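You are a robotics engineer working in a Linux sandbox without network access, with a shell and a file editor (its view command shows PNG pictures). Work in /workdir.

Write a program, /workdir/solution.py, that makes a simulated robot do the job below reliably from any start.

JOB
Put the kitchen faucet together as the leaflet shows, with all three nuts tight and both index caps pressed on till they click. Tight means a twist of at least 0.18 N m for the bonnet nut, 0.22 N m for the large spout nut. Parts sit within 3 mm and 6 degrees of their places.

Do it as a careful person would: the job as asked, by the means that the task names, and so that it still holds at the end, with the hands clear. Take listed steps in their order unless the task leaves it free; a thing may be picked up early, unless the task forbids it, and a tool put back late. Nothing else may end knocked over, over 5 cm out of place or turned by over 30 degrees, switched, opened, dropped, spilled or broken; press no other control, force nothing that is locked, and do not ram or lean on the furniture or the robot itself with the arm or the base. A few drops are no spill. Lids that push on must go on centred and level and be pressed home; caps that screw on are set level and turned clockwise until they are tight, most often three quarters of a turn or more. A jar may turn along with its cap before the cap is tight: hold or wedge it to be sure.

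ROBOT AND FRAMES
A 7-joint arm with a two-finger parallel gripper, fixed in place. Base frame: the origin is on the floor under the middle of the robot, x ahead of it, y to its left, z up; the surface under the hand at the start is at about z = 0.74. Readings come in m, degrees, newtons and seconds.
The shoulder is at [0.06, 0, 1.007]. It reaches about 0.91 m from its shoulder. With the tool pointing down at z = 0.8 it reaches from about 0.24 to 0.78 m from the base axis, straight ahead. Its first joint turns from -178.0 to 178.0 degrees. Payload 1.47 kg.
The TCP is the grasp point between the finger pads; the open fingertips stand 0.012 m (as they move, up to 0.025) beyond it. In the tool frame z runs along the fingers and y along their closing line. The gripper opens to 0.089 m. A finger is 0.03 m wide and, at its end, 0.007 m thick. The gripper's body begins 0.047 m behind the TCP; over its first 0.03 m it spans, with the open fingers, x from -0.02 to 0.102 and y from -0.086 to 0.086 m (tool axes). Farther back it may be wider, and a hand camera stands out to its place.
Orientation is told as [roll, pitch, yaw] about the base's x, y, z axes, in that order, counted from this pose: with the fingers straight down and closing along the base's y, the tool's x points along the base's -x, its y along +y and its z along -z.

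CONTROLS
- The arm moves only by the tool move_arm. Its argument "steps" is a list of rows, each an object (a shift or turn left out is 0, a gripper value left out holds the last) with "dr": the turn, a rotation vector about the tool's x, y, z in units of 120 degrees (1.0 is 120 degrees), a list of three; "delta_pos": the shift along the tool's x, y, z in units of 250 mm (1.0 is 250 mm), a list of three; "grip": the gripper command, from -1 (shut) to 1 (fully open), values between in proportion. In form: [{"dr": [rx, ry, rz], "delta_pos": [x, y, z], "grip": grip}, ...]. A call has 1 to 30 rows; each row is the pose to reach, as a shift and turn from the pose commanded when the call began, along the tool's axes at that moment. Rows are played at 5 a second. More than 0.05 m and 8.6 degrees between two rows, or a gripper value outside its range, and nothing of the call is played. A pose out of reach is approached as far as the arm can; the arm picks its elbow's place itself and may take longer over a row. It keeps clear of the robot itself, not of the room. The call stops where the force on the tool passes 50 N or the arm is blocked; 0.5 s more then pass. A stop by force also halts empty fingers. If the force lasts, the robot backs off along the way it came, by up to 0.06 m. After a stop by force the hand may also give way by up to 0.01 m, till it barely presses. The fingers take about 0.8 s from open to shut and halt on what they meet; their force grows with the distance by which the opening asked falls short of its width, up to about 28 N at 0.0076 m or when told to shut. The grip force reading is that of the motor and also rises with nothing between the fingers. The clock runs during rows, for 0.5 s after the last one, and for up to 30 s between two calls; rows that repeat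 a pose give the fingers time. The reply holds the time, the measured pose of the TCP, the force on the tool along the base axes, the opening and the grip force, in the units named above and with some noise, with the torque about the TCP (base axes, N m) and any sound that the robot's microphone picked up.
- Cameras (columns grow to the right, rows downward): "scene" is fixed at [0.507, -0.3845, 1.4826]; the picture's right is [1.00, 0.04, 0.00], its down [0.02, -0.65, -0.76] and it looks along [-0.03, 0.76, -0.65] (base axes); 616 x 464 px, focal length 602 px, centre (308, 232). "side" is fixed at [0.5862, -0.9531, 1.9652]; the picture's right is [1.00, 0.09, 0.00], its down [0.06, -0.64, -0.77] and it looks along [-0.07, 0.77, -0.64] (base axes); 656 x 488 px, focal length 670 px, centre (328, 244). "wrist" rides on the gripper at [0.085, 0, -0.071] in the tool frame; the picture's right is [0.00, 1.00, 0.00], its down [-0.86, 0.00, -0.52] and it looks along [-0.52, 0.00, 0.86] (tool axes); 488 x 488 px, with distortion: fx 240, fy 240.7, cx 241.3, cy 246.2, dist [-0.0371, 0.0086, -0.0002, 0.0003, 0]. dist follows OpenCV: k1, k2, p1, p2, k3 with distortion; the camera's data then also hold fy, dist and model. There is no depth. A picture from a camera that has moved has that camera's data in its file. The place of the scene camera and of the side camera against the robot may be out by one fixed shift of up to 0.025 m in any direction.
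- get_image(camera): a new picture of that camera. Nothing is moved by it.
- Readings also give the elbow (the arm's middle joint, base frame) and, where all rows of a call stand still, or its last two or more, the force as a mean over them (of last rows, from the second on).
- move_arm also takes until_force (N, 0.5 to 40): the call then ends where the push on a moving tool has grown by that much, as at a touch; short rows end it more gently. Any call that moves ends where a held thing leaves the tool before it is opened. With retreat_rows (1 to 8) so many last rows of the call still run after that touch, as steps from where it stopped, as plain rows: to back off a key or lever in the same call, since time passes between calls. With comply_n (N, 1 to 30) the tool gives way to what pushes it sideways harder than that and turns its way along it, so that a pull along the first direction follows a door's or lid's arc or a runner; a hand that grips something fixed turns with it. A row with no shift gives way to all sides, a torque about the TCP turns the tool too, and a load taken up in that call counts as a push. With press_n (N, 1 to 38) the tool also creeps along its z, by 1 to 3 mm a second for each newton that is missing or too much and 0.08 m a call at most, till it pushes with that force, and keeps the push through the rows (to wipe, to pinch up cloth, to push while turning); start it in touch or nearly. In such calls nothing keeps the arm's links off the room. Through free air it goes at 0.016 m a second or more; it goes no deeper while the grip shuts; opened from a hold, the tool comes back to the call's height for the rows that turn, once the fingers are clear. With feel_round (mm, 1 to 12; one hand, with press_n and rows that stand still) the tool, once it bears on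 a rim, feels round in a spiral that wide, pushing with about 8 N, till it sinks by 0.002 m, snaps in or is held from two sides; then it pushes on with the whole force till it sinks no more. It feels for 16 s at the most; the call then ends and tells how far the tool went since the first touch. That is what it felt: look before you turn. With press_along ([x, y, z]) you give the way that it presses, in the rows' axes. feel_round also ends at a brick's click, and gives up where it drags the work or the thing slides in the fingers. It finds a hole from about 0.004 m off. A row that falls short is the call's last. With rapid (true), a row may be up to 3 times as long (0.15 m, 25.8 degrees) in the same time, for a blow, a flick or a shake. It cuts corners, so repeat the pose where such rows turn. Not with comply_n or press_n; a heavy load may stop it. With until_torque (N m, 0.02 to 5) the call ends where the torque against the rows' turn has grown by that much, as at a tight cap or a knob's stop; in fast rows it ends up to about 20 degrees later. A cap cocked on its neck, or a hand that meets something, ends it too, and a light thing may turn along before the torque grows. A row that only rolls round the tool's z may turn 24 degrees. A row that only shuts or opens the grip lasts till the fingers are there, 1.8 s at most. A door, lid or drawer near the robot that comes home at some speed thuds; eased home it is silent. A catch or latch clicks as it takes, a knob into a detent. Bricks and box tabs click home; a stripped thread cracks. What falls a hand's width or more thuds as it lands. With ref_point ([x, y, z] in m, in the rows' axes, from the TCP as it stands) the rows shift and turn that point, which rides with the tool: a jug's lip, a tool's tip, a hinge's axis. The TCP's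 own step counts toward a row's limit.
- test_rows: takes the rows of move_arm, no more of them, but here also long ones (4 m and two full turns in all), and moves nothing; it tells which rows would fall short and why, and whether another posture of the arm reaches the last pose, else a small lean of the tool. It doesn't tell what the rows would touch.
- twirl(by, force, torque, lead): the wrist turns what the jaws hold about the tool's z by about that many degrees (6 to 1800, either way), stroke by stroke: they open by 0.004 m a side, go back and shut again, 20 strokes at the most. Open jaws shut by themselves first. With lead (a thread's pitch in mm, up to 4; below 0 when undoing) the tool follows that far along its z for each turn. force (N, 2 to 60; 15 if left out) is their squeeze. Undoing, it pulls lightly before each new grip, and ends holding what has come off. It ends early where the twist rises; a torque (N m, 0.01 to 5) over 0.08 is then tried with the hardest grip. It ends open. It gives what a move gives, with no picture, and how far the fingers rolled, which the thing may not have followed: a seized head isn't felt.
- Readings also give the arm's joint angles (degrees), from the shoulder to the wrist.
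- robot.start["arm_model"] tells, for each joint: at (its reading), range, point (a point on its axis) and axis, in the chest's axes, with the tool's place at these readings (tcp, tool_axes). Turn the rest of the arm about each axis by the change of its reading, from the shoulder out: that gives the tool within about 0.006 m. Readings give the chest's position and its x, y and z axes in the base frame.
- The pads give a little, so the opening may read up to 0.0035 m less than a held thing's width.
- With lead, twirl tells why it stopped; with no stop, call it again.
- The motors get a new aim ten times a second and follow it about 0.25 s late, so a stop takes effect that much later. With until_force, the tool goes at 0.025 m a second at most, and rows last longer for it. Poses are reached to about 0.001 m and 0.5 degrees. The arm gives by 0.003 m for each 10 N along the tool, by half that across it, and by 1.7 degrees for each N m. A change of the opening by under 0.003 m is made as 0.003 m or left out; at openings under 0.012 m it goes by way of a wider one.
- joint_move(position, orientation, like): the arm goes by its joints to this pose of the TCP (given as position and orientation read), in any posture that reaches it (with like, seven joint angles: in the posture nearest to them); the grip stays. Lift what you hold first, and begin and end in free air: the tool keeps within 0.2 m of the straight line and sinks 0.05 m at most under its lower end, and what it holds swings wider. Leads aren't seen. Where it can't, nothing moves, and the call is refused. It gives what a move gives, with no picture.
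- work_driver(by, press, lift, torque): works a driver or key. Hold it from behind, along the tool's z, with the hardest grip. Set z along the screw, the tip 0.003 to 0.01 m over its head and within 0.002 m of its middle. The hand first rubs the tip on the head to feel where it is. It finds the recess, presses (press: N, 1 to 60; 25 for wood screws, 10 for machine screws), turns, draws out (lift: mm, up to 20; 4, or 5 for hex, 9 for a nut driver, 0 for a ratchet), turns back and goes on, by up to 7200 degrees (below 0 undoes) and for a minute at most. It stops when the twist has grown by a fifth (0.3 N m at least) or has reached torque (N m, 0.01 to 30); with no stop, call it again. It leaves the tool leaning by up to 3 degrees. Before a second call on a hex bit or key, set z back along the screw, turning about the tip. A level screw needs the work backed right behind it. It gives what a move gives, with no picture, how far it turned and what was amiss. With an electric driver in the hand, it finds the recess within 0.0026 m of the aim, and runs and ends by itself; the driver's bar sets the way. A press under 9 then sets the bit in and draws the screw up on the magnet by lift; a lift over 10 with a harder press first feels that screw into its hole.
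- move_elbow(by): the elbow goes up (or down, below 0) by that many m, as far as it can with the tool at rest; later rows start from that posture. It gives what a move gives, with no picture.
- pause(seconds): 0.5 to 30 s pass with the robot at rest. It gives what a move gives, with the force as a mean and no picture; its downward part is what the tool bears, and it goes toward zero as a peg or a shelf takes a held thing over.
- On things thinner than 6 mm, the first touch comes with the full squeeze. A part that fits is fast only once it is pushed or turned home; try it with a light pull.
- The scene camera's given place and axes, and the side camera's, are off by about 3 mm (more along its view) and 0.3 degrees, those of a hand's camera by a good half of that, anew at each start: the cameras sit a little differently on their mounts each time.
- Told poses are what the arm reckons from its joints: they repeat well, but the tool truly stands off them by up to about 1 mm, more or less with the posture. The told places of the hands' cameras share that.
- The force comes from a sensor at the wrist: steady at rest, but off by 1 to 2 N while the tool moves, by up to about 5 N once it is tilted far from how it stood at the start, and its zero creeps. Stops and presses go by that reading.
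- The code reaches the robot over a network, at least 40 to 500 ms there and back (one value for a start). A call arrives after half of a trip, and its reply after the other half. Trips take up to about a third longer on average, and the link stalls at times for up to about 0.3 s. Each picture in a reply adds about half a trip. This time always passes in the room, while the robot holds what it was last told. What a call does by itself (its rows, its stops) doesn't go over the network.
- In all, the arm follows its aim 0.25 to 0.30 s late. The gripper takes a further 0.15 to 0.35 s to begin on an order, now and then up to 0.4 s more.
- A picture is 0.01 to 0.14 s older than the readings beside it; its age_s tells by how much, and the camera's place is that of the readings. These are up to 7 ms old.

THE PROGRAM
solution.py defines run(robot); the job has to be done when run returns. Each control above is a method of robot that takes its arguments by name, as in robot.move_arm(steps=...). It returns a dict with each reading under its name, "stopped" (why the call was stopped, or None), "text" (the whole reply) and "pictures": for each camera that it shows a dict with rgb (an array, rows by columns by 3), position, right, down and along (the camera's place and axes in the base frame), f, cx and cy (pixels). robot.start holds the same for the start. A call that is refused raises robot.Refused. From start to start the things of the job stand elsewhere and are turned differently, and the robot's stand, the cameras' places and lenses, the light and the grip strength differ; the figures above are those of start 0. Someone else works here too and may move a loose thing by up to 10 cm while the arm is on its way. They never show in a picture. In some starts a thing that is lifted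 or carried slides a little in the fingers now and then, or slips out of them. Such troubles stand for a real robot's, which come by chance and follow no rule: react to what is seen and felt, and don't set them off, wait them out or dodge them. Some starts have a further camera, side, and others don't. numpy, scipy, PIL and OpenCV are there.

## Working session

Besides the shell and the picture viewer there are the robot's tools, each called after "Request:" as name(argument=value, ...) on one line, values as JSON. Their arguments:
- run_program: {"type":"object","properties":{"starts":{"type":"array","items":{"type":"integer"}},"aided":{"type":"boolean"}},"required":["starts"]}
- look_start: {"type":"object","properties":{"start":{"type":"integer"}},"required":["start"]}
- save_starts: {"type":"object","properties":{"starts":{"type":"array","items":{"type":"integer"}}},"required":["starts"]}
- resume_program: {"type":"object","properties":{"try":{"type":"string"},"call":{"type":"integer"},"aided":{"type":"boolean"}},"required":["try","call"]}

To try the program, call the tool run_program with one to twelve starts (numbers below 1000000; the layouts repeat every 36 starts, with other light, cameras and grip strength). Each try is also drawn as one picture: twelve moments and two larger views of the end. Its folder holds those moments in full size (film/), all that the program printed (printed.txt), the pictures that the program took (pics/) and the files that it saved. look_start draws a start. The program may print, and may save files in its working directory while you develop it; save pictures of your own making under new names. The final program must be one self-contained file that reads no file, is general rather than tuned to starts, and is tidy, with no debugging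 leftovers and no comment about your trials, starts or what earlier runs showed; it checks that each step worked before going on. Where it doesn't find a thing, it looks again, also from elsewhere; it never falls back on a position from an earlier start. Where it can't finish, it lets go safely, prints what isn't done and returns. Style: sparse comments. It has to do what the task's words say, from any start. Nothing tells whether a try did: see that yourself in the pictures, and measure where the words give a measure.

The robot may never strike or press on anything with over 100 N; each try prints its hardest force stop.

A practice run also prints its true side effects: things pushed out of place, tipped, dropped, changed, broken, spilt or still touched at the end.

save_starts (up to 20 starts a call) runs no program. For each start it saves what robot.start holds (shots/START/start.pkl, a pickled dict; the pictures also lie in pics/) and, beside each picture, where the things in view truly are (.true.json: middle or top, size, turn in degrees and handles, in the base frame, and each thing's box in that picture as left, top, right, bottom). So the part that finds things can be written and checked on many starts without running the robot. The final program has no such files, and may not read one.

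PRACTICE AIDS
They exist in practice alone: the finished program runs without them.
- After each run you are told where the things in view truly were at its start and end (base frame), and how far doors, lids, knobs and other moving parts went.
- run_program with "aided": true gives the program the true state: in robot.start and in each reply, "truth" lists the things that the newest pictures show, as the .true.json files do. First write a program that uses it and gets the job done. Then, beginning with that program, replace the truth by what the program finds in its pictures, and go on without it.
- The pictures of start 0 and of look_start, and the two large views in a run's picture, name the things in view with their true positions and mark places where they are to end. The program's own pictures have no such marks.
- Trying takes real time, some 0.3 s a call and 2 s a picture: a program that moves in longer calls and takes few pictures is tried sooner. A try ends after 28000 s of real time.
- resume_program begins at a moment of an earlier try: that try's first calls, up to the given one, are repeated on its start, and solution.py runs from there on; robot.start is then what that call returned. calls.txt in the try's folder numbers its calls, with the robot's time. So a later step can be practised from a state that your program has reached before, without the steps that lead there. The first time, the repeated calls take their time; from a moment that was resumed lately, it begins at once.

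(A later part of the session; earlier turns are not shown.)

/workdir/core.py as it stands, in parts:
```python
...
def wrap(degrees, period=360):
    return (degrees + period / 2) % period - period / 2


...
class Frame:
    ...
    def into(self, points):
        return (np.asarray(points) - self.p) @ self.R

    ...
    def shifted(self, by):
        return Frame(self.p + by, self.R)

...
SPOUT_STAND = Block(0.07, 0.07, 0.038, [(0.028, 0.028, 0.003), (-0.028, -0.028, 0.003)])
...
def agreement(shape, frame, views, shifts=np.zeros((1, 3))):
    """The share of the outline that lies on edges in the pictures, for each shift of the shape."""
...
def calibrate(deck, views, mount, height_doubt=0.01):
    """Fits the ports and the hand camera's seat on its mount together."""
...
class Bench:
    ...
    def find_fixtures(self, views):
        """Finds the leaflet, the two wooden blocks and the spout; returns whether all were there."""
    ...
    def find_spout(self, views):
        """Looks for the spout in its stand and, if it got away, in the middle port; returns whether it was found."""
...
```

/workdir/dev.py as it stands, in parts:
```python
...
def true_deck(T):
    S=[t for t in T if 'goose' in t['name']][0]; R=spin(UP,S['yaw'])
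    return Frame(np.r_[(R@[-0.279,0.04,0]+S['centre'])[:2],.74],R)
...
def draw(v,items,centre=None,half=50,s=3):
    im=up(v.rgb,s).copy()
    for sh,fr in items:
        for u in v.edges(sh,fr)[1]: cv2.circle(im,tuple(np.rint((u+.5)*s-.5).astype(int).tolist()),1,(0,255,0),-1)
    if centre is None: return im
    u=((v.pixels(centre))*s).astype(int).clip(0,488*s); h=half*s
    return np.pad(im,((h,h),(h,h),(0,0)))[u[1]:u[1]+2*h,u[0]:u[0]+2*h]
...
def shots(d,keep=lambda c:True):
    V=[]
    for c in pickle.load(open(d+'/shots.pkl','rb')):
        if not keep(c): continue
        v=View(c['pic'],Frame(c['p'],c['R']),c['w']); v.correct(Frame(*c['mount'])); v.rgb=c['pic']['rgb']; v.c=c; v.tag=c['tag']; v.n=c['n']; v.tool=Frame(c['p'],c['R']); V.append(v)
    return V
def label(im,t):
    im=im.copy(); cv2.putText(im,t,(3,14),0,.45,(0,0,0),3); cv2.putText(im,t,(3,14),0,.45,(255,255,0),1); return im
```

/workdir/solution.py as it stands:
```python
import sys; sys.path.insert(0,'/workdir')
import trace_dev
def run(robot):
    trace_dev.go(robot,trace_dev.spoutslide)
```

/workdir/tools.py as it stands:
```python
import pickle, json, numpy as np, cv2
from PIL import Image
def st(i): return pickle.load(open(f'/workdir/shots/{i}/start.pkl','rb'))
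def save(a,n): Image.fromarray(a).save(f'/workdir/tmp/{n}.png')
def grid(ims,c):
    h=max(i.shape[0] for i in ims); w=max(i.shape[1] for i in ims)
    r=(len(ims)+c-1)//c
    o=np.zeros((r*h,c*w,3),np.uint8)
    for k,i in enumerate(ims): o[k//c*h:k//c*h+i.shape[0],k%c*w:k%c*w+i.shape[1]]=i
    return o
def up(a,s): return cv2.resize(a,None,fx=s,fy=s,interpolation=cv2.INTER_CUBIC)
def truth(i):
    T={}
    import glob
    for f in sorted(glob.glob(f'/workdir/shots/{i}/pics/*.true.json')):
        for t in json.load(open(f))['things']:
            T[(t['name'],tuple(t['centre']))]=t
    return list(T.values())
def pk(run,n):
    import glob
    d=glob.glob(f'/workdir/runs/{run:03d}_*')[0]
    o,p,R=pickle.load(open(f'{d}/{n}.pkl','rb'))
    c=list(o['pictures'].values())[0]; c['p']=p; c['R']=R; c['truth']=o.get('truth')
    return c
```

Request:
run_program(starts=[203,206,207], aided=true)

```text
start 203: the program ran to its end; ended at 691 s after 344 calls; force stops 0; side effects: faucet spout is still touched; picture: runs/032_start203/film.png
truly, at the start (base frame, m): hot cartridge middle [0.423, 0.445, 0.777], turned -78.0 degrees; faucet knob middle [0.271, 0.533, 0.752], turned 63.0 degrees; cold cartridge middle [0.517, 0.656, 0.777], turned -113.0 degrees; faucet knob middle [0.568, 0.273, 0.752], turned -141.0 degrees; spout bushing middle [0.547, 0.351, 0.756], turned -58.0 degrees; gooseneck spout middle [0.78, 0.172, 0.852], turned -45.0 degrees; bonnet nut middle [0.402, 0.507, 0.752], turned 42.0 degrees; hot index cap middle [0.67, 0.131, 0.747], turned 2.0 degrees; bonnet nut middle [0.688, 0.21, 0.752], turned -121.0 degrees; cold index cap middle [0.508, 0.29, 0.747], turned -113.0 degrees; large spout nut middle [0.375, 0.391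, 0.751], turned 41.0 degrees
truly, at the end (base frame, m): hot cartridge middle [0.423, 0.445, 0.777], turned -78.0 degrees; faucet knob middle [0.271, 0.533, 0.752], turned 63.0 degrees; cold cartridge middle [0.517, 0.656, 0.777], turned -113.0 degrees; faucet knob middle [0.568, 0.273, 0.752], turned -141.0 degrees; spout bushing middle [0.611, 0.399, 0.812], turned -57.0 degrees; gooseneck spout middle [0.578, 0.357, 0.949], turned -46.0 degrees; bonnet nut middle [0.402, 0.507, 0.752], turned 42.0 degrees; hot index cap middle [0.67, 0.131, 0.747], turned 2.0 degrees; bonnet nut middle [0.688, 0.21, 0.752], turned -121.0 degrees; cold index cap middle [0.508, 0.29, 0.747], turned -113.0 degrees; large spout nut middle [0.612, 0.399, 0.82], turned 3.0 degrees; faucet leaflet middle [0.731, 0.516, 0.873], turned -48.0 degrees; vise jaw middle [0.867, 0.759, 0.909], slid to 0.0 (shut 0.0, open 0.033)
truly, parts that move: vise jaw slides from 0 (shut) to 33 (open) mm: 0 at the start, 0 to 0 on the way, 0 at the end
height -0.5 -> 0.8180
   sits [ 208.4 -187.3  -55.2] 0.2 slide 0 w19.5 calls 12
   sits [-0.6 -0.5 -1. ] 2.2 slide 8 w19.5 SLID spout #249 [-8.   0.   4.6] 0.0
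calls 9
   sits [-0.4 -0.4 -1.3] 2.3 slide 16 w20.7 SLID spout #274 [-12.9   0.    7.4] 0.0
calls 9
   sits [-0.3 -0.6 -1.3] 4.5 slide 24 w23.8 SLID spout #299 [-15.8   0.    9.1] 0.0
calls 18
   sits [-1.  -0.5 -0.8] -0.7 slide 32 w25.4 Stopped: the spout slid off its place [#344 sink] [('hot cartridge', 'hot'), ('cold cartridge', 'cold')]
calls 344 time 691 cpu 20 pics 43

start 206: the program ran to its end; ended at 744 s after 349 calls; force stops 0; side effects: faucet spout is still touched; picture: runs/032_start206/film.png
truly, at the start (base frame, m): hot cartridge middle [0.514, 0.21, 0.777], turned 64.0 degrees; faucet knob middle [0.487, 0.291, 0.752], turned -137.0 degrees; cold cartridge middle [0.346, 0.349, 0.777], turned 6.0 degrees; faucet knob middle [0.664, 0.102, 0.752], turned -126.0 degrees; spout bushing middle [0.756, 0.065, 0.756], turned -116.0 degrees; gooseneck spout middle [0.851, 0.031, 0.852], turned -45.0 degrees; bonnet nut middle [0.528, 0.515, 0.752], turned 180.0 degrees; hot index cap middle [0.426, 0.228, 0.747], turned 2.0 degrees; bonnet nut middle [0.58, 0.192, 0.752], turned -81.0 degrees; cold index cap middle [0.609, 0.074, 0.747], turned 80.0 degrees; large spout nut middle [0.531, 0.382, 0.751], turned -130.0 degrees
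truly, at the end (base frame, m): hot cartridge middle [0.514, 0.21, 0.777], turned 64.0 degrees; faucet knob middle [0.487, 0.291, 0.752], turned -137.0 degrees; cold cartridge middle [0.346, 0.349, 0.777], turned 6.0 degrees; faucet knob middle [0.664, 0.102, 0.752], turned -126.0 degrees; spout bushing middle [0.682, 0.258, 0.812], turned -117.0 degrees; gooseneck spout middle [0.65, 0.219, 0.949], turned -38.0 degrees; bonnet nut middle [0.528, 0.515, 0.752], turned 180.0 degrees; hot index cap middle [0.426, 0.228, 0.747], turned 2.0 degrees; bonnet nut middle [0.58, 0.192, 0.752], turned -81.0 degrees; cold index cap middle [0.609, 0.074, 0.747], turned 80.0 degrees; large spout nut middle [0.682, 0.258, 0.82], turned -83.0 degrees; faucet leaflet middle [0.805, 0.384, 0.873], turned -45.0 degrees; vise jaw middle [0.938, 0.618, 0.909], slid to 0.0 (shut 0.0, open 0.033)
truly, parts that move: vise jaw slides from 0 (shut) to 33 (open) mm: 0 at the start, 0 to 0 on the way, 0 at the end
height -0.5 -> 0.8178
   sits [ 208.3 -186.7  -54.2] 1.0 slide 0 w19.6 calls 12
   sits [-0.8 -0.2 -1.5] 3.2 slide 8 w19.6 SLID spout #244 [-5.9  0.   3.4] 0.0
calls 11
   sits [-0.4 -0.5 -0.8] 6.2 slide 16 w20.7 SLID spout #272 [-13.9   0.    8.1] 0.0
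calls 10
   sits [ 0.2 -0.8 -2. ] 1.2 slide 24 w23.2 SLID spout #299 [-15.9   0.    9.2] 0.0
calls 18
   sits [-0.4 -0.5 -1.2] 2.6 slide 32 w25.3 SLID spout #335 [-18.2   0.   10.4] 0.0
Stopped: the spout did not go into its place [#349 sink] [('hot cartridge', 'hot'), ('cold cartridge', 'cold')]
calls 349 time 744 cpu 17 pics 42

start 207: the program ran to its end; ended at 774 s after 354 calls; force stops 0; side effects: none; picture: runs/032_start207/film.png
truly, at the start (base frame, m): hot cartridge middle [0.457, 0.404, 0.777], turned -78.0 degrees; faucet knob middle [0.291, 0.675, 0.752], turned -83.0 degrees; cold cartridge middle [0.412, 0.484, 0.777], turned -47.0 degrees; faucet knob middle [0.731, 0.295, 0.752], turned -110.0 degrees; spout bushing middle [0.553, 0.362, 0.756], turned -51.0 degrees; gooseneck spout middle [0.745, 0.207, 0.852], turned -45.0 degrees; bonnet nut middle [0.314, 0.48, 0.752], turned -61.0 degrees; hot index cap middle [0.407, 0.428, 0.747], turned -167.0 degrees; bonnet nut middle [0.494, 0.321, 0.752], turned 173.0 degrees; cold index cap middle [0.585, 0.19, 0.747], turned 39.0 degrees; large spout nut middle [0.55, 0.276, 0.751], turned -138.0 degrees
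truly, at the end (base frame, m): hot cartridge middle [0.446, 0.328, 0.755], turned 173.0 degrees; faucet knob middle [0.291, 0.675, 0.752], turned -83.0 degrees; cold cartridge middle [0.412, 0.484, 0.777], turned -47.0 degrees; faucet knob middle [0.731, 0.295, 0.752], turned -110.0 degrees; spout bushing middle [0.576, 0.435, 0.812], turned -55.0 degrees; gooseneck spout middle [0.487, 0.335, 0.753], turned 169.0 degrees; bonnet nut middle [0.314, 0.48, 0.752], turned -61.0 degrees; hot index cap middle [0.407, 0.428, 0.747], turned -167.0 degrees; bonnet nut middle [0.489, 0.329, 0.752], turned 167.0 degrees; cold index cap middle [0.585, 0.19, 0.747], turned 39.0 degrees; large spout nut middle [0.576, 0.435, 0.82], turned -111.0 degrees; faucet leaflet middle [0.712, 0.539, 0.873], turned -42.0 degrees
truly, parts that move: vise jaw slides from 0 (shut) to 33 (open) mm: 0 at the start, 0 to 0 on the way, 0 at the end
height -0.7 -> 0.8181
   sits [ 209.2 -187.9  -54.8] 0.1 slide 0 w19.6 calls 12
   sits [-0.5 -0.8 -1.7] 1.5 slide 8 w19.6 SLID spout #240 [-7.3  0.   4.2] 0.0
calls 10
   sits [-0.5 -0.6 -2.1] 2.2 slide 16 w20.4 SLID spout #267 [-11.3   0.    6.5] 0.0
calls 10
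   sits [-0.3 -0.8 -1.6] 3.6 slide 24 w23.7 SLID spout #293 [-14.1   0.    8. ] 0.0
calls 21
   sits [ 0.2 -1.  -2.5] 5.4 slide 32 w25.2 SLID spout #330 [-18.1   0.   10.5] 0.0
calls 20
Stopped: the spout is not where it was [#354 see_spout] [('hot cartridge', 'hot'), ('cold cartridge', 'cold')]
calls 354 time 774 cpu 17 pics 43
```

```bash
cd /workdir && sed -i 's/,trace_dev.spoutslide//' solution.py && cat solution.py && cp -r src tmp/src_bak_3
```

```text
import sys; sys.path.insert(0,'/workdir')
import trace_dev
def run(robot):
    trace_dev.go(robot)
```

Request:
run_program(starts=[214,215,216,217,218,219,220,221,222,223,224,225], aided=true)

```text
start 214: the program ran to its end; ended at 1295 s after 716 calls; force stops 0; side effects: none; picture: runs/033_start214/film.png
truly, at the start (base frame, m): hot cartridge middle [0.346, 0.25, 0.777], turned 73.0 degrees; faucet knob middle [0.345, 0.517, 0.752], turned -76.0 degrees; cold cartridge middle [0.349, 0.361, 0.777], turned -150.0 degrees; faucet knob middle [0.545, 0.085, 0.752], turned -133.0 degrees; spout bushing middle [0.471, 0.223, 0.756], turned -64.0 degrees; gooseneck spout middle [0.78, 0.031, 0.852], turned -45.0 degrees; bonnet nut middle [0.47, 0.543, 0.752], turned -9.0 degrees; hot index cap middle [0.375, 0.31, 0.747], turned -96.0 degrees; bonnet nut middle [0.497, 0.156, 0.752], turned 24.0 degrees; cold index cap middle [0.62, 0.327, 0.747], turned -131.0 degrees; large spout nut middle [0.76, 0.125, 0.751], turned 142.0 degrees
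truly, at the end (base frame, m): hot cartridge middle [0.54, 0.33, 0.831], turned 65.0 degrees; faucet knob middle [0.684, 0.186, 0.845], turned -124.0 degrees; cold cartridge middle [0.684, 0.186, 0.831], turned 168.0 degrees; faucet knob middle [0.539, 0.33, 0.845], turned -104.0 degrees; spout bushing middle [0.611, 0.258, 0.812], turned -64.0 degrees; gooseneck spout middle [0.569, 0.217, 0.904], turned -46.0 degrees; bonnet nut middle [0.684, 0.186, 0.821], turned -88.0 degrees; hot index cap middle [0.54, 0.33, 0.865], turned -107.0 degrees; bonnet nut middle [0.54, 0.33, 0.821], turned 51.0 degrees; cold index cap middle [0.684, 0.186, 0.865], turned 20.0 degrees; large spout nut middle [0.612, 0.258, 0.82], turned 160.0 degrees
truly, parts that move: vise jaw slides from 0 (shut) to 33 (open) mm: 0 at the start, 0 to 0 on the way, 0 at the end; vise crank turns from 0 (shut) to 1980 (open) degrees: 0 at the start, 0 to 0 on the way, 0 at the end
height 0.1 -> 0.8183
calls 716 time 1295 cpu 63 pics 59

start 215: the program ran to its end; ended at 1622 s after 978 calls; force stops 0; side effects: none; picture: runs/033_start215/film.png
truly, at the start (base frame, m): hot cartridge middle [0.514, 0.297, 0.777], turned -109.0 degrees; faucet knob middle [0.37, 0.308, 0.752], turned 31.0 degrees; cold cartridge middle [0.375, 0.561, 0.754], turned 32.0 degrees; faucet knob middle [0.514, 0.176, 0.752], turned 4.0 degrees; spout bushing middle [0.516, 0.57, 0.756], turned -169.0 degrees; gooseneck spout middle [0.816, 0.066, 0.852], turned -45.0 degrees; bonnet nut middle [0.453, 0.256, 0.752], turned 50.0 degrees; hot index cap middle [0.606, 0.21, 0.747], turned 22.0 degrees; bonnet nut middle [0.627, 0.1, 0.752], turned -38.0 degrees; cold index cap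 middle [0.69, 0.012, 0.747], turned -114.0 degrees; large spout nut middle [0.455, 0.351, 0.751], turned 70.0 degrees
truly, at the end (base frame, m): hot cartridge middle [0.575, 0.366, 0.831], turned -111.0 degrees; faucet knob middle [0.719, 0.221, 0.845], turned -10.0 degrees; cold cartridge middle [0.719, 0.221, 0.831], turned -166.0 degrees; faucet knob middle [0.575, 0.365, 0.845], turned 15.0 degrees; spout bushing middle [0.647, 0.293, 0.812], turned 163.0 degrees; gooseneck spout middle [0.605, 0.252, 0.904], turned -45.0 degrees; bonnet nut middle [0.575, 0.365, 0.821], turned 51.0 degrees; hot index cap middle [0.575, 0.366, 0.865], turned 22.0 degrees; bonnet nut middle [0.719, 0.221, 0.821], turned -26.0 degrees; cold index cap middle [0.719, 0.221, 0.865], turned 13.0 degrees; large spout nut middle [0.647, 0.293, 0.82], turned 56.0 degrees
truly, parts that move: vise jaw slides from 0 (shut) to 33 (open) mm: 0 at the start, 0 to 0 on the way, 0 at the end
height -0.4 -> 0.8180
Trouble: the knob is not under the fingers [#641 still_there].
Trouble: the knob slipped out of the fingers [#672 insert].
Trouble: the knob was not gripped properly [#712 pick].
Trouble: the cold cap slipped out of the fingers [#829 insert].
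calls 978 time 1622 cpu 79 pics 139

start 216: the program ran to its end; ended at 1257 s after 722 calls; force stops 0; side effects: none; picture: runs/033_start216/film.png
truly, at the start (base frame, m): hot cartridge middle [0.434, 0.635, 0.777], turned -82.0 degrees; faucet knob middle [0.247, 0.4, 0.752], turned -109.0 degrees; cold cartridge middle [0.389, 0.391, 0.777], turned -98.0 degrees; faucet knob middle [0.546, 0.166, 0.752], turned 4.0 degrees; spout bushing middle [0.484, 0.208, 0.756], turned 122.0 degrees; gooseneck spout middle [0.71, 0.101, 0.852], turned -45.0 degrees; bonnet nut middle [0.417, 0.547, 0.752], turned -176.0 degrees; hot index cap middle [0.306, 0.603, 0.747], turned 79.0 degrees; bonnet nut middle [0.464, 0.14, 0.752], turned -40.0 degrees; cold index cap middle [0.56, 0.09, 0.747], turned -165.0 degrees; large spout nut middle [0.405, 0.283, 0.751], turned -150.0 degrees; faucet leaflet middle [0.677, 0.431, 0.873], turned -45.0 degrees
truly, at the end (base frame, m): hot cartridge middle [0.469, 0.401, 0.831], turned -96.0 degrees; faucet knob middle [0.469, 0.4, 0.845], turned -130.0 degrees; cold cartridge middle [0.613, 0.257, 0.831], turned -110.0 degrees; faucet knob middle [0.613, 0.257, 0.845], turned 14.0 degrees; spout bushing middle [0.541, 0.328, 0.812], turned 131.0 degrees; gooseneck spout middle [0.5, 0.286, 0.904], turned -43.0 degrees; bonnet nut middle [0.469, 0.401, 0.821], turned -179.0 degrees; hot index cap middle [0.469, 0.401, 0.865], turned 58.0 degrees; bonnet nut middle [0.613, 0.257, 0.821], turned -25.0 degrees; cold index cap middle [0.613, 0.257, 0.865], turned -155.0 degrees; large spout nut middle [0.541, 0.329, 0.82], turned -177.0 degrees
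truly, parts that move: vise jaw slides from 0 (shut) to 33 (open) mm: 0 at the start, 0 to 0 on the way, 0 at the end; vise crank turns from 0 (shut) to 1980 (open) degrees: 0 at the start, 0 to 0 on the way, 0 at the end
height -0.5 -> 0.8180
calls 722 time 1257 cpu 36 pics 63

start 217: the program ran to its end; ended at 1140 s after 690 calls; force stops 0; side effects: none; picture: runs/033_start217/film.png
truly, at the start (base frame, m): hot cartridge middle [0.466, 0.271, 0.777], turned -68.0 degrees; faucet knob middle [0.298, 0.344, 0.752], turned -9.0 degrees; cold cartridge middle [0.389, 0.502, 0.777], turned 16.0 degrees; faucet knob middle [0.781, 0.142, 0.752], turned 36.0 degrees; spout bushing middle [0.592, 0.13, 0.756], turned 126.0 degrees; gooseneck spout middle [0.78, 0.031, 0.852], turned -45.0 degrees; bonnet nut middle [0.379, 0.241, 0.752], turned -163.0 degrees; hot index cap middle [0.502, 0.467, 0.747], turned 162.0 degrees; bonnet nut middle [0.614, 0.016, 0.752], turned 152.0 degrees; cold index cap middle [0.66, 0.093, 0.747], turned 29.0 degrees; large spout nut middle [0.508, 0.09, 0.751], turned 9.0 degrees
truly, at the end (base frame, m): hot cartridge middle [0.54, 0.33, 0.831], turned -70.0 degrees; faucet knob middle [0.54, 0.33, 0.845], turned -29.0 degrees; cold cartridge middle [0.684, 0.186, 0.831], turned -23.0 degrees; faucet knob middle [0.683, 0.186, 0.845], turned 88.0 degrees; spout bushing middle [0.611, 0.258, 0.812], turned 145.0 degrees; gooseneck spout middle [0.569, 0.217, 0.904], turned -46.0 degrees; bonnet nut middle [0.54, 0.33, 0.821], turned 172.0 degrees; hot index cap middle [0.54, 0.33, 0.865], turned 152.0 degrees; bonnet nut middle [0.684, 0.186, 0.821], turned 140.0 degrees; cold index cap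 middle [0.684, 0.186, 0.865], turned 21.0 degrees; large spout nut middle [0.612, 0.258, 0.82], turned -6.0 degrees
truly, parts that move: vise jaw slides from 0 (shut) to 33 (open) mm: 0 at the start, 0 to 0 on the way, 0 at the end
height -0.6 -> 0.8179
SLID knob #591 [-0.3  0.   3.3] -3.0
calls 690 time 1140 cpu 29 pics 62

start 218: the program ran to its end; ended at 1331 s after 714 calls; force stops 0; side effects: none; picture: runs/033_start218/film.png
truly, at the start (base frame, m): hot cartridge middle [0.51, 0.626, 0.777], turned 129.0 degrees; faucet knob middle [0.478, 0.572, 0.752], turned 39.0 degrees; cold cartridge middle [0.352, 0.527, 0.777], turned -40.0 degrees; faucet knob middle [0.587, 0.155, 0.752], turned -118.0 degrees; spout bushing middle [0.468, 0.476, 0.756], turned 87.0 degrees; gooseneck spout middle [0.78, 0.101, 0.852], turned -45.0 degrees; bonnet nut middle [0.336, 0.41, 0.752], turned -156.0 degrees; hot index cap middle [0.255, 0.475, 0.747], turned -2.0 degrees; bonnet nut middle [0.691, 0.109, 0.752], turned -28.0 degrees; cold index cap middle [0.48, 0.189, 0.747], turned -87.0 degrees; large spout nut middle [0.641, 0.043, 0.751], turned -42.0 degrees
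truly, at the end (base frame, m): hot cartridge middle [0.54, 0.401, 0.831], turned 112.0 degrees; faucet knob middle [0.54, 0.401, 0.845], turned 25.0 degrees; cold cartridge middle [0.684, 0.257, 0.831], turned -85.0 degrees; faucet knob middle [0.683, 0.257, 0.845], turned -111.0 degrees; spout bushing middle [0.611, 0.329, 0.812], turned 25.0 degrees; gooseneck spout middle [0.569, 0.288, 0.904], turned -45.0 degrees; bonnet nut middle [0.54, 0.401, 0.821], turned 177.0 degrees; hot index cap middle [0.54, 0.401, 0.865], turned -27.0 degrees; bonnet nut middle [0.684, 0.257, 0.821], turned -19.0 degrees; cold index cap middle [0.684, 0.257, 0.865], turned -87.0 degrees; large spout nut middle [0.612, 0.329, 0.82], turned -2.0 degrees
truly, parts that move: vise jaw slides from 0 (shut) to 33 (open) mm: 0 at the start, 0 to 0 on the way, 0 at the end
height -0.4 -> 0.8194
SLID large nut #434 [-0.  0.  5.] 0.0
calls 714 time 1331 cpu 29 pics 63

start 219: the program ran to its end; ended at 1225 s after 734 calls; force stops 0; side effects: none; picture: runs/033_start219/film.png
truly, at the start (base frame, m): hot cartridge middle [0.293, 0.401, 0.777], turned 1.0 degrees; faucet knob middle [0.439, 0.362, 0.752], turned 117.0 degrees; cold cartridge middle [0.449, 0.435, 0.777], turned -131.0 degrees; faucet knob middle [0.781, -0.002, 0.752], turned -175.0 degrees; spout bushing middle [0.507, 0.57, 0.756], turned 176.0 degrees; gooseneck spout middle [0.78, 0.101, 0.852], turned -45.0 degrees; bonnet nut middle [0.383, 0.299, 0.752], turned 167.0 degrees; hot index cap middle [0.467, 0.521, 0.747], turned 163.0 degrees; bonnet nut middle [0.58, 0.136, 0.752], turned 109.0 degrees; cold index cap middle [0.636, 0.03, 0.747], turned -75.0 degrees; large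 spout nut middle [0.49, 0.244, 0.751], turned -118.0 degrees
truly, at the end (base frame, m): hot cartridge middle [0.54, 0.401, 0.831], turned -25.0 degrees; faucet knob middle [0.54, 0.401, 0.845], turned 104.0 degrees; cold cartridge middle [0.684, 0.257, 0.831], turned -155.0 degrees; faucet knob middle [0.683, 0.257, 0.845], turned 152.0 degrees; spout bushing middle [0.611, 0.328, 0.812], turned 172.0 degrees; gooseneck spout middle [0.571, 0.287, 0.904], turned -44.0 degrees; bonnet nut middle [0.54, 0.401, 0.821], turned 178.0 degrees; hot index cap middle [0.54, 0.401, 0.865], turned -151.0 degrees; bonnet nut middle [0.684, 0.257, 0.821], turned 98.0 degrees; cold index cap middle [0.684, 0.257, 0.865], turned -47.0 degrees; large spout nut middle [0.612, 0.329, 0.82], turned -122.0 degrees
truly, parts that move: vise jaw slides from 0 (shut) to 33 (open) mm: 0 at the start, 0 to 0 on the way, 0 at the end; vise crank turns from 0 (shut) to 1980 (open) degrees: 0 at the start, 0 to 0 on the way, 0 at the end
height -0.3 -> 0.8181
calls 734 time 1225 cpu 32 pics 63

start 220: the program ran to its end; ended at 1275 s after 712 calls; force stops 0; side effects: none; picture: runs/033_start220/film.png
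truly, at the start (base frame, m): hot cartridge middle [0.203, 0.49, 0.777], turned 58.0 degrees; faucet knob middle [0.205, 0.354, 0.752], turned -60.0 degrees; cold cartridge middle [0.208, 0.642, 0.778], turned -28.0 degrees; faucet knob middle [0.42, 0.17, 0.752], turned 52.0 degrees; spout bushing middle [0.102, 0.434, 0.756], turned -19.0 degrees; gooseneck spout middle [0.568, 0.172, 0.852], turned -45.0 degrees; bonnet nut middle [0.299, 0.286, 0.752], turned 125.0 degrees; hot index cap middle [0.35, 0.23, 0.747], turned -82.0 degrees; bonnet nut middle [0.441, 0.077, 0.752], turned -161.0 degrees; cold index cap middle [0.36, 0.324, 0.747], turned 126.0 degrees; large spout nut middle [0.424, 0.277, 0.751], turned -69.0 degrees
truly, at the end (base frame, m): hot cartridge middle [0.328, 0.471, 0.831], turned 42.0 degrees; faucet knob middle [0.327, 0.471, 0.845], turned -64.0 degrees; cold cartridge middle [0.471, 0.327, 0.831], turned -66.0 degrees; faucet knob middle [0.471, 0.327, 0.845], turned 66.0 degrees; spout bushing middle [0.399, 0.399, 0.812], turned -52.0 degrees; gooseneck spout middle [0.359, 0.357, 0.904], turned -44.0 degrees; bonnet nut middle [0.328, 0.471, 0.821], turned 136.0 degrees; hot index cap middle [0.328, 0.471, 0.865], turned -56.0 degrees; bonnet nut middle [0.471, 0.328, 0.821], turned -126.0 degrees; cold index cap middle [0.471, 0.327, 0.865], turned 119.0 degrees; large spout nut middle [0.4, 0.399, 0.82], turned -42.0 degrees; faucet leaflet middle [0.478, 0.553, 0.873], turned -43.0 degrees
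truly, parts that move: vise jaw slides from 0 (shut) to 33 (open) mm: 0 at the start, 0 to 0 on the way, 0 at the end; vise crank turns from 0 (shut) to 1980 (open) degrees: 0 at the start, 0 to 0 on the way, 0 at the end
height -0.4 -> 0.8181
calls 712 time 1275 cpu 53 pics 59

start 221: the program ran to its end; ended at 1376 s after 715 calls; force stops 0; side effects: none; picture: runs/033_start221/film.png
truly, at the start (base frame, m): hot cartridge middle [0.424, 0.335, 0.777], turned 155.0 degrees; faucet knob middle [0.45, 0.121, 0.752], turned 178.0 degrees; cold cartridge middle [0.327, 0.45, 0.777], turned 177.0 degrees; faucet knob middle [0.724, 0.008, 0.752], turned -10.0 degrees; spout bushing middle [0.404, 0.266, 0.756], turned -18.0 degrees; gooseneck spout middle [0.78, -0.04, 0.852], turned -45.0 degrees; bonnet nut middle [0.454, 0.23, 0.752], turned 45.0 degrees; hot index cap middle [0.556, 0.075, 0.747], turned 154.0 degrees; bonnet nut middle [0.505, 0.018, 0.752], turned 62.0 degrees; cold index cap middle [0.895, 0.031, 0.747], turned 153.0 degrees; large spout nut middle [0.637, -0.078, 0.751], turned -176.0 degrees
truly, at the end (base frame, m): hot cartridge middle [0.54, 0.259, 0.831], turned 135.0 degrees; faucet knob middle [0.539, 0.259, 0.845], turned -170.0 degrees; cold cartridge middle [0.684, 0.115, 0.831], turned 130.0 degrees; faucet knob middle [0.684, 0.115, 0.845], turned 6.0 degrees; spout bushing middle [0.611, 0.187, 0.812], turned -6.0 degrees; gooseneck spout middle [0.569, 0.146, 0.904], turned -45.0 degrees; bonnet nut middle [0.54, 0.259, 0.821], turned -15.0 degrees; hot index cap middle [0.54, 0.259, 0.865], turned -172.0 degrees; bonnet nut middle [0.684, 0.115, 0.821], turned 24.0 degrees; cold index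 cap middle [0.684, 0.115, 0.865], turned 154.0 degrees; large spout nut middle [0.612, 0.187, 0.82], turned -133.0 degrees
truly, parts that move: vise jaw slides from 0 (shut) to 33 (open) mm: 0 at the start, 0 to 0 on the way, 0 at the end; vise crank turns from 0 (shut) to 1980 (open) degrees: 0 at the start, 0 to 0 on the way, 0 at the end
height -0.5 -> 0.8181
calls 715 time 1376 cpu 74 pics 61

start 222: the program ran to its end; ended at 1296 s after 723 calls; force stops 0; side effects: none; picture: runs/033_start222/film.png
truly, at the start (base frame, m): hot cartridge middle [0.409, 0.276, 0.777], turned 138.0 degrees; faucet knob middle [0.189, 0.433, 0.752], turned 12.0 degrees; cold cartridge middle [0.274, 0.327, 0.777], turned 164.0 degrees; faucet knob middle [0.723, -0.057, 0.752], turned -104.0 degrees; spout bushing middle [0.438, 0.436, 0.756], turned 113.0 degrees; gooseneck spout middle [0.745, 0.066, 0.852], turned -45.0 degrees; bonnet nut middle [0.692, 0.106, 0.752], turned 112.0 degrees; hot index cap middle [0.49, 0.106, 0.747], turned -100.0 degrees; bonnet nut middle [0.387, 0.221, 0.752], turned -60.0 degrees; cold index cap middle [0.559, 0.056, 0.747], turned 109.0 degrees; large spout nut middle [0.513, 0.189, 0.751], turned -45.0 degrees
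truly, at the end (base frame, m): hot cartridge middle [0.505, 0.365, 0.831], turned 142.0 degrees; faucet knob middle [0.504, 0.365, 0.845], turned -23.0 degrees; cold cartridge middle [0.648, 0.222, 0.831], turned 125.0 degrees; faucet knob middle [0.648, 0.222, 0.845], turned -69.0 degrees; spout bushing middle [0.577, 0.294, 0.812], turned 105.0 degrees; gooseneck spout middle [0.534, 0.253, 0.904], turned -47.0 degrees; bonnet nut middle [0.648, 0.221, 0.821], turned 131.0 degrees; hot index cap middle [0.505, 0.365, 0.865], turned -74.0 degrees; bonnet nut middle [0.505, 0.365, 0.821], turned -64.0 degrees; cold index cap middle [0.648, 0.222, 0.865], turned 124.0 degrees; large spout nut middle [0.576, 0.293, 0.82], turned -2.0 degrees
truly, parts that move: vise jaw slides from 0 (shut) to 33 (open) mm: 0 at the start, 0 to 0 on the way, 0 at the end; vise crank turns from 0 (shut) to 1980 (open) degrees: 0 at the start, 0 to 0 on the way, 0 at the end
height 1.1 -> 0.8177
calls 723 time 1296 cpu 39 pics 68

start 223: the program ran to its end; ended at 1154 s after 710 calls; force stops 0; side effects: none; picture: runs/033_start223/film.png
truly, at the start (base frame, m): hot cartridge middle [0.506, 0.41, 0.777], turned 59.0 degrees; faucet knob middle [0.544, 0.049, 0.752], turned 72.0 degrees; cold cartridge middle [0.484, 0.485, 0.777], turned 28.0 degrees; faucet knob middle [0.793, -0.049, 0.752], turned 80.0 degrees; spout bushing middle [0.471, 0.249, 0.756], turned 180.0 degrees; gooseneck spout middle [0.78, 0.031, 0.852], turned -45.0 degrees; bonnet nut middle [0.651, -0.007, 0.752], turned 0.0 degrees; hot index cap middle [0.337, 0.27, 0.747], turned -175.0 degrees; bonnet nut middle [0.412, 0.343, 0.752], turned -39.0 degrees; cold index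 cap middle [0.7, 0.076, 0.747], turned -146.0 degrees; large spout nut middle [0.57, 0.144, 0.751], turned 115.0 degrees
truly, at the end (base frame, m): hot cartridge middle [0.54, 0.33, 0.831], turned 46.0 degrees; faucet knob middle [0.54, 0.33, 0.845], turned 102.0 degrees; cold cartridge middle [0.684, 0.186, 0.831], turned -1.0 degrees; faucet knob middle [0.683, 0.186, 0.845], turned 33.0 degrees; spout bushing middle [0.611, 0.257, 0.812], turned 179.0 degrees; gooseneck spout middle [0.57, 0.217, 0.904], turned -46.0 degrees; bonnet nut middle [0.684, 0.186, 0.821], turned 19.0 degrees; hot index cap middle [0.54, 0.33, 0.865], turned 175.0 degrees; bonnet nut middle [0.54, 0.33, 0.821], turned -10.0 degrees; cold index cap middle [0.684, 0.186, 0.865], turned -173.0 degrees; large spout nut middle [0.612, 0.258, 0.82], turned 174.0 degrees
truly, parts that move: vise jaw slides from 0 (shut) to 33 (open) mm: 0 at the start, 0 to 0 on the way, 0 at the end; vise crank turns from 0 (shut) to 1980 (open) degrees: 0 at the start, 0 to 0 on the way, 0 at the end
height 0.4 -> 0.8189
calls 710 time 1154 cpu 28 pics 60

start 224: the program ran to its end; ended at 1282 s after 726 calls; force stops 0; side effects: none; picture: runs/033_start224/film.png
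truly, at the start (base frame, m): hot cartridge middle [0.36, 0.414, 0.777], turned 145.0 degrees; faucet knob middle [0.42, 0.315, 0.752], turned 125.0 degrees; cold cartridge middle [0.298, 0.385, 0.777], turned -104.0 degrees; faucet knob middle [0.529, 0.153, 0.752], turned -26.0 degrees; spout bushing middle [0.388, 0.246, 0.756], turned -126.0 degrees; gooseneck spout middle [0.745, 0.137, 0.852], turned -45.0 degrees; bonnet nut middle [0.247, 0.476, 0.752], turned 152.0 degrees; bonnet nut middle [0.777, 0.028, 0.752], turned -16.0 degrees; cold index cap middle [0.55, 0.222, 0.747], turned 98.0 degrees; large spout nut middle [0.619, 0.172, 0.751], turned -125.0 degrees
truly, at the end (base frame, m): hot cartridge middle [0.505, 0.436, 0.831], turned 132.0 degrees; faucet knob middle [0.504, 0.436, 0.845], turned 123.0 degrees; cold cartridge middle [0.648, 0.292, 0.831], turned -135.0 degrees; faucet knob middle [0.648, 0.292, 0.845], turned -14.0 degrees; spout bushing middle [0.576, 0.363, 0.812], turned -121.0 degrees; gooseneck spout middle [0.536, 0.322, 0.904], turned -44.0 degrees; bonnet nut middle [0.505, 0.436, 0.821], turned 123.0 degrees; hot index cap middle [0.505, 0.436, 0.865], turned -100.0 degrees; bonnet nut middle [0.648, 0.292, 0.821], turned -16.0 degrees; cold index cap middle [0.648, 0.292, 0.865], turned 120.0 degrees; large spout nut middle [0.576, 0.364, 0.82], turned -118.0 degrees
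truly, parts that move: vise jaw slides from 0 (shut) to 33 (open) mm: 0 at the start, 0 to 0 on the way, 0 at the end; vise crank turns from 0 (shut) to 1980 (open) degrees: 0 at the start, 0 to 0 on the way, 0 at the end
height -0.8 -> 0.8180
calls 726 time 1282 cpu 139 pics 66

start 225: the program ran to its end; ended at 303 s after 141 calls; force stops 0; side effects: none; picture: runs/033_start225/film.png
truly, at the start (base frame, m): hot cartridge middle [0.359, 0.442, 0.777], turned -99.0 degrees; faucet knob middle [0.466, 0.712, 0.752], turned 119.0 degrees; cold cartridge middle [0.327, 0.508, 0.777], turned 84.0 degrees; faucet knob middle [0.464, 0.26, 0.752], turned -139.0 degrees; spout bushing middle [0.264, 0.44, 0.756], turned -164.0 degrees; gooseneck spout middle [0.71, 0.172, 0.852], turned -45.0 degrees; bonnet nut middle [0.43, 0.383, 0.752], turned -58.0 degrees; hot index cap middle [0.517, 0.194, 0.747], turned 99.0 degrees; bonnet nut middle [0.384, 0.3, 0.752], turned 0.0 degrees; cold index cap middle [0.597, 0.083, 0.747], turned 164.0 degrees; large spout nut middle [0.63, 0.191, 0.751], turned 129.0 degrees
truly, at the end (base frame, m): hot cartridge middle [0.359, 0.442, 0.777], turned -99.0 degrees; faucet knob middle [0.466, 0.712, 0.752], turned 119.0 degrees; cold cartridge middle [0.327, 0.508, 0.777], turned 84.0 degrees; faucet knob middle [0.464, 0.26, 0.752], turned -139.0 degrees; spout bushing middle [0.264, 0.44, 0.756], turned -164.0 degrees; gooseneck spout middle [0.71, 0.172, 0.852], turned -45.0 degrees; bonnet nut middle [0.43, 0.383, 0.752], turned -58.0 degrees; hot index cap middle [0.517, 0.194, 0.747], turned 99.0 degrees; bonnet nut middle [0.384, 0.3, 0.752], turned 0.0 degrees; cold index cap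 middle [0.597, 0.083, 0.747], turned 164.0 degrees; large spout nut middle [0.63, 0.191, 0.751], turned 129.0 degrees
truly, parts that move: vise jaw slides from 0 (shut) to 33 (open) mm: 0 at the start, 0 to 0 on the way, 0 at the end
Trouble: the leaflet, the blocks or the spout were not found [#46 study_table].
Trouble: the leaflet, the blocks or the spout were not found [#92 study_table].
Trouble: the leaflet, the blocks or the spout were not found [#138 study_table].
Not done: hot cartridge (hot), cold cartridge (cold), bushing (middle), bonnet nut (hot), bonnet nut (cold), large nut (middle), knob (hot), knob (cold), hot cap (hot), cold cap (cold), spout (middle)
calls 141 time 303 cpu 33 pics 66
```

```bash
cd /workdir && cat > t74.py <<'E'
from dev import *
V=shots('runs/033_start225')[:8]; T=V[0].c['truth']
allT={t['name']:t for v in V for t in v.c['truth']}
deck=true_deck(list(allT.values())).shifted([0,0,.078])
deck,mount=calibrate(deck,V,Frame(np.zeros(3))); print(deck.p,deck.yaw)
B=Bench(deck,V); print(B.find_fixtures(V))
for sh,fr in B.fixtures.items(): print(type(sh).__name__,deck.into(fr.p).round(3),round(wrap(fr.yaw-deck.yaw)),round(agreement(sh,fr,V)[0],2))
if SPOUT_STAND in B.fixtures: print(B.find_spout(V))
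save(tile([label(draw(v,list(B.fixtures.items()),s=1),str(v.n)) for v in V],4),'a')
E
python3 t74.py
```

```text
[0.5429 0.3998 0.8154] -44.94399891969385
False
Deck [0. 0. 0.] 0 0.71
Block [-0.281 -0.035 -0.053] 0 0.93
Block [ 0.281  0.015 -0.04 ] 180 0.72
True
```

```bash
cd /workdir && cat t74.py && wc -l src/*.py && grep -n "def find_fixtures" -A75 src/c_vision.py src/f_bench.py | head -150
```

```text
from dev import *
V=shots('runs/033_start225')[:8]; T=V[0].c['truth']
allT={t['name']:t for v in V for t in v.c['truth']}
deck=true_deck(list(allT.values())).shifted([0,0,.078])
deck,mount=calibrate(deck,V,Frame(np.zeros(3))); print(deck.p,deck.yaw)
B=Bench(deck,V); print(B.find_fixtures(V))
for sh,fr in B.fixtures.items(): print(type(sh).__name__,deck.into(fr.p).round(3),round(wrap(fr.yaw-deck.yaw)),round(agreement(sh,fr,V)[0],2))
if SPOUT_STAND in B.fixtures: print(B.find_spout(V))
save(tile([label(draw(v,list(B.fixtures.items()),s=1),str(v.n)) for v in V],4),'a')
   86 src/a_base.py
  182 src/b_shapes.py
  238 src/c_vision.py
  167 src/d_space.py
   90 src/e_arm.py
  245 src/f_bench.py
  324 src/g_plan.py
  614 src/h_job.py
 1946 total
src/f_bench.py:123:    def find_fixtures(self, views):
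src/f_bench.py-124-        """Finds the leaflet, the two wooden blocks and the spout; returns whether all were there."""
src/f_bench.py-125-        known, self.fixtures = self.fixtures, {DECK: self.deck}
src/f_bench.py-126-        footprint = Block(2 * LEAFLET.half_width, 0.185, 0)
src/f_bench.py-127-        guesses = {LEAFLET: lambda: [frame @ Frame([0, -0.0925, 0]) for frame in self.sweep(footprint, views, 0, range(-24, 25))],
src/f_bench.py-128-                   RACK: lambda: self.sweep(RACK, views, 2 * RACK.half[2], range(0, 180, 5)),
src/f_bench.py-129-                   SPOUT_STAND: lambda: self.sweep(SPOUT_STAND, views, 2 * SPOUT_STAND.half[2], range(0, 180, 5))}
src/f_bench.py-130-        for shape, guess in guesses.items():
src/f_bench.py-131-            fits = [refine(shape, frame, views, freedoms(0.005, 0.005, yaw=3), (5, 3, 2)) for frame in guess()]
src/f_bench.py-132-            best = max(fits, key=lambda frame: agreement(shape, frame, views)[0])
src/f_bench.py-133-            if agreement(shape, best, views)[0] > 0.5:
src/f_bench.py-134-                self.fixtures[shape] = best
src/f_bench.py-135-        self.fixtures = {**known, **self.fixtures}
src/f_bench.py-136-        return len(self.fixtures) == 4
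src/f_bench.py-137-
src/f_bench.py-138-    def find_spout(self, views):
src/f_bench.py-139-        """Looks for the spout in its stand and, if it got away, in the middle port; returns whether it was found."""
src/f_bench.py-140-        holes = [(self.fixtures[SPOUT_STAND].p, None)] + [(self.port('middle') + UP * SPOUT_SEAT, 'middle')] * (SPOUT in self.fallen)
src/f_bench.py-141-        turns = [(Frame(hole, spin(UP, yaw) @ spin([1, 0, 0], 1.7)), port) for hole, port in holes for yaw in np.arange(0, 360, 2.5)]
src/f_bench.py-142-        frame, port = max(turns, key=lambda turn: agreement(SPOUT, turn[0], views)[0])
src/f_bench.py-143-        frame = refine(SPOUT, frame, views, freedoms(0.0003, 0.0003, 0, 0.3, 0.3, 2))
src/f_bench.py-144-        if agreement(SPOUT, frame, views)[0] > 0.45:
src/f_bench.py-145-            self.spout.frame, self.spout.port = frame, port
src/f_bench.py-146-        return self.spout.frame is not None
src/f_bench.py-147-
src/f_bench.py-148-    def spots(self, views, least=0.22):
src/f_bench.py-149-        """Places on the table that have a part's colour in most of the views."""
src/f_bench.py-150-        layers = [(view, self.tints(view.image)) for view in views]
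src/f_bench.py-151-        spots = []
src/f_bench.py-152-        for height in (0.008, 0.02, 0.031):
src/f_bench.py-153-            cells = self.cells(height)
src/f_bench.py-154-            sums, seen = dict.fromkeys(('red', 'blue', 'metal'), 0), 0
src/f_bench.py-155-            for view, tints in layers:
src/f_bench.py-156-                pixels = view.pixels(cells)
src/f_bench.py-157-                open_ = view.at(view.clear, pixels)
src/f_bench.py-158-                seen = seen + open_
src/f_bench.py-159-                for colour in sums:
src/f_bench.py-160-                    sums[colour] = sums[colour] + open_ * view.at(tints[colour], pixels)
src/f_bench.py-161-            for colour, total in sums.items():
src/f_bench.py-162-                share, size = (total / np.maximum(seen, 1)).astype('f4'), 3.6 if colour == 'metal' else 1.8
src/f_bench.py-163-                peaks = cv2.GaussianBlur(share, (0, 0), size) - cv2.GaussianBlur(share, (0, 0), 12)
src/f_bench.py-164-                spots += [(peaks[row, column], colour, cells[row, column])
src/f_bench.py-165-                          for row, column in np.argwhere((peaks == maximum_filter(peaks, 9)) & (peaks > least))]
src/f_bench.py-166-        kept, fixed = [], self.solids(self.parts)
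src/f_bench.py-167-        for _, colour, point in sorted(spots, key=lambda spot: -spot[0]):
src/f_bench.py-168-            bare = all(solid.distance(np.r_[point[:2], self.level + 0.001]) > 0.003 for solid in fixed)
src/f_bench.py-169-            near = np.linalg.norm((point - SHOULDER)[:2]) < 0.89 and (np.abs(self.deck.into(point)[:2]) < TABLE).all()
src/f_bench.py-170-            if bare and near and all(np.linalg.norm((point - other)[:2]) > 0.016 or colour != shade for shade, other in kept):
src/f_bench.py-171-                kept.append((colour, point))
src/f_bench.py-172-        return kept
src/f_bench.py-173-
src/f_bench.py-174-    def likeness(self, shape, frame, views):
src/f_bench.py-175-        """How well both the outline and the colour of a part match, from 0 to 1."""
src/f_bench.py-176-        matches = [[0.4]]
src/f_bench.py-177-        for view in views:
src/f_bench.py-178-            points = frame.out(shape.skin(frame.into(view.camera.p), frame.R[2]))
src/f_bench.py-179-            matches.append(self.tints(view.at(view.image, view.pixels(points[view.sees(points)])))[shape.colour])
src/f_bench.py-180-        return agreement(shape, frame, views)[0] * min(np.concatenate(matches).mean() / 0.75, 1)
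src/f_bench.py-181-
src/f_bench.py-182-    def reading(self, shape, frames, views, spread=0.009):
src/f_bench.py-183-        """The part as it best matches the pictures near any of the frames, without leaving its surface."""
src/f_bench.py-184-        frame = search(shape, frames, views, spread, 0.0018)
src/f_bench.py-185-        turns = shape.hexagon or 5 < lean(frame.axis) < 175
src/f_bench.py-186-        if turns:
src/f_bench.py-187-            frame = search(shape, [frame.turned(spin(UP, yaw), frame.p) for yaw in range(-9, 10, 3)], views, 0.002, 0.001)
src/f_bench.py-188-        frame = refine(shape, frame, views, freedoms(0.004, 0.004, yaw=8 * turns))
src/f_bench.py-189-        return Part(shape, frame, self.likeness(shape, frame, views))
src/f_bench.py-190-
src/f_bench.py-191-    def best_reading(self, shapes, point, views, ways=WAYS):
src/f_bench.py-192-        """The likeliest way for one of the shapes to rest near a point."""
src/f_bench.py-193-        found = [self.reading(shape, rest_frames(shape, (0, shape.side_lean, 180)[way], point, self.level), views)
src/f_bench.py-194-                 for shape, way in itertools.product(shapes, ways) if way != INVERTED or shape in self.fallen]
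src/f_bench.py-195-        return max(found, key=lambda part: part.score * (1 if part.way == UPRIGHT else 0.85))
src/f_bench.py-196-
src/f_bench.py-197-    def close_reading(self, shape, point, views):
src/f_bench.py-198-        """From close views, also tells which end of a part is which and whether it leans on something."""
```

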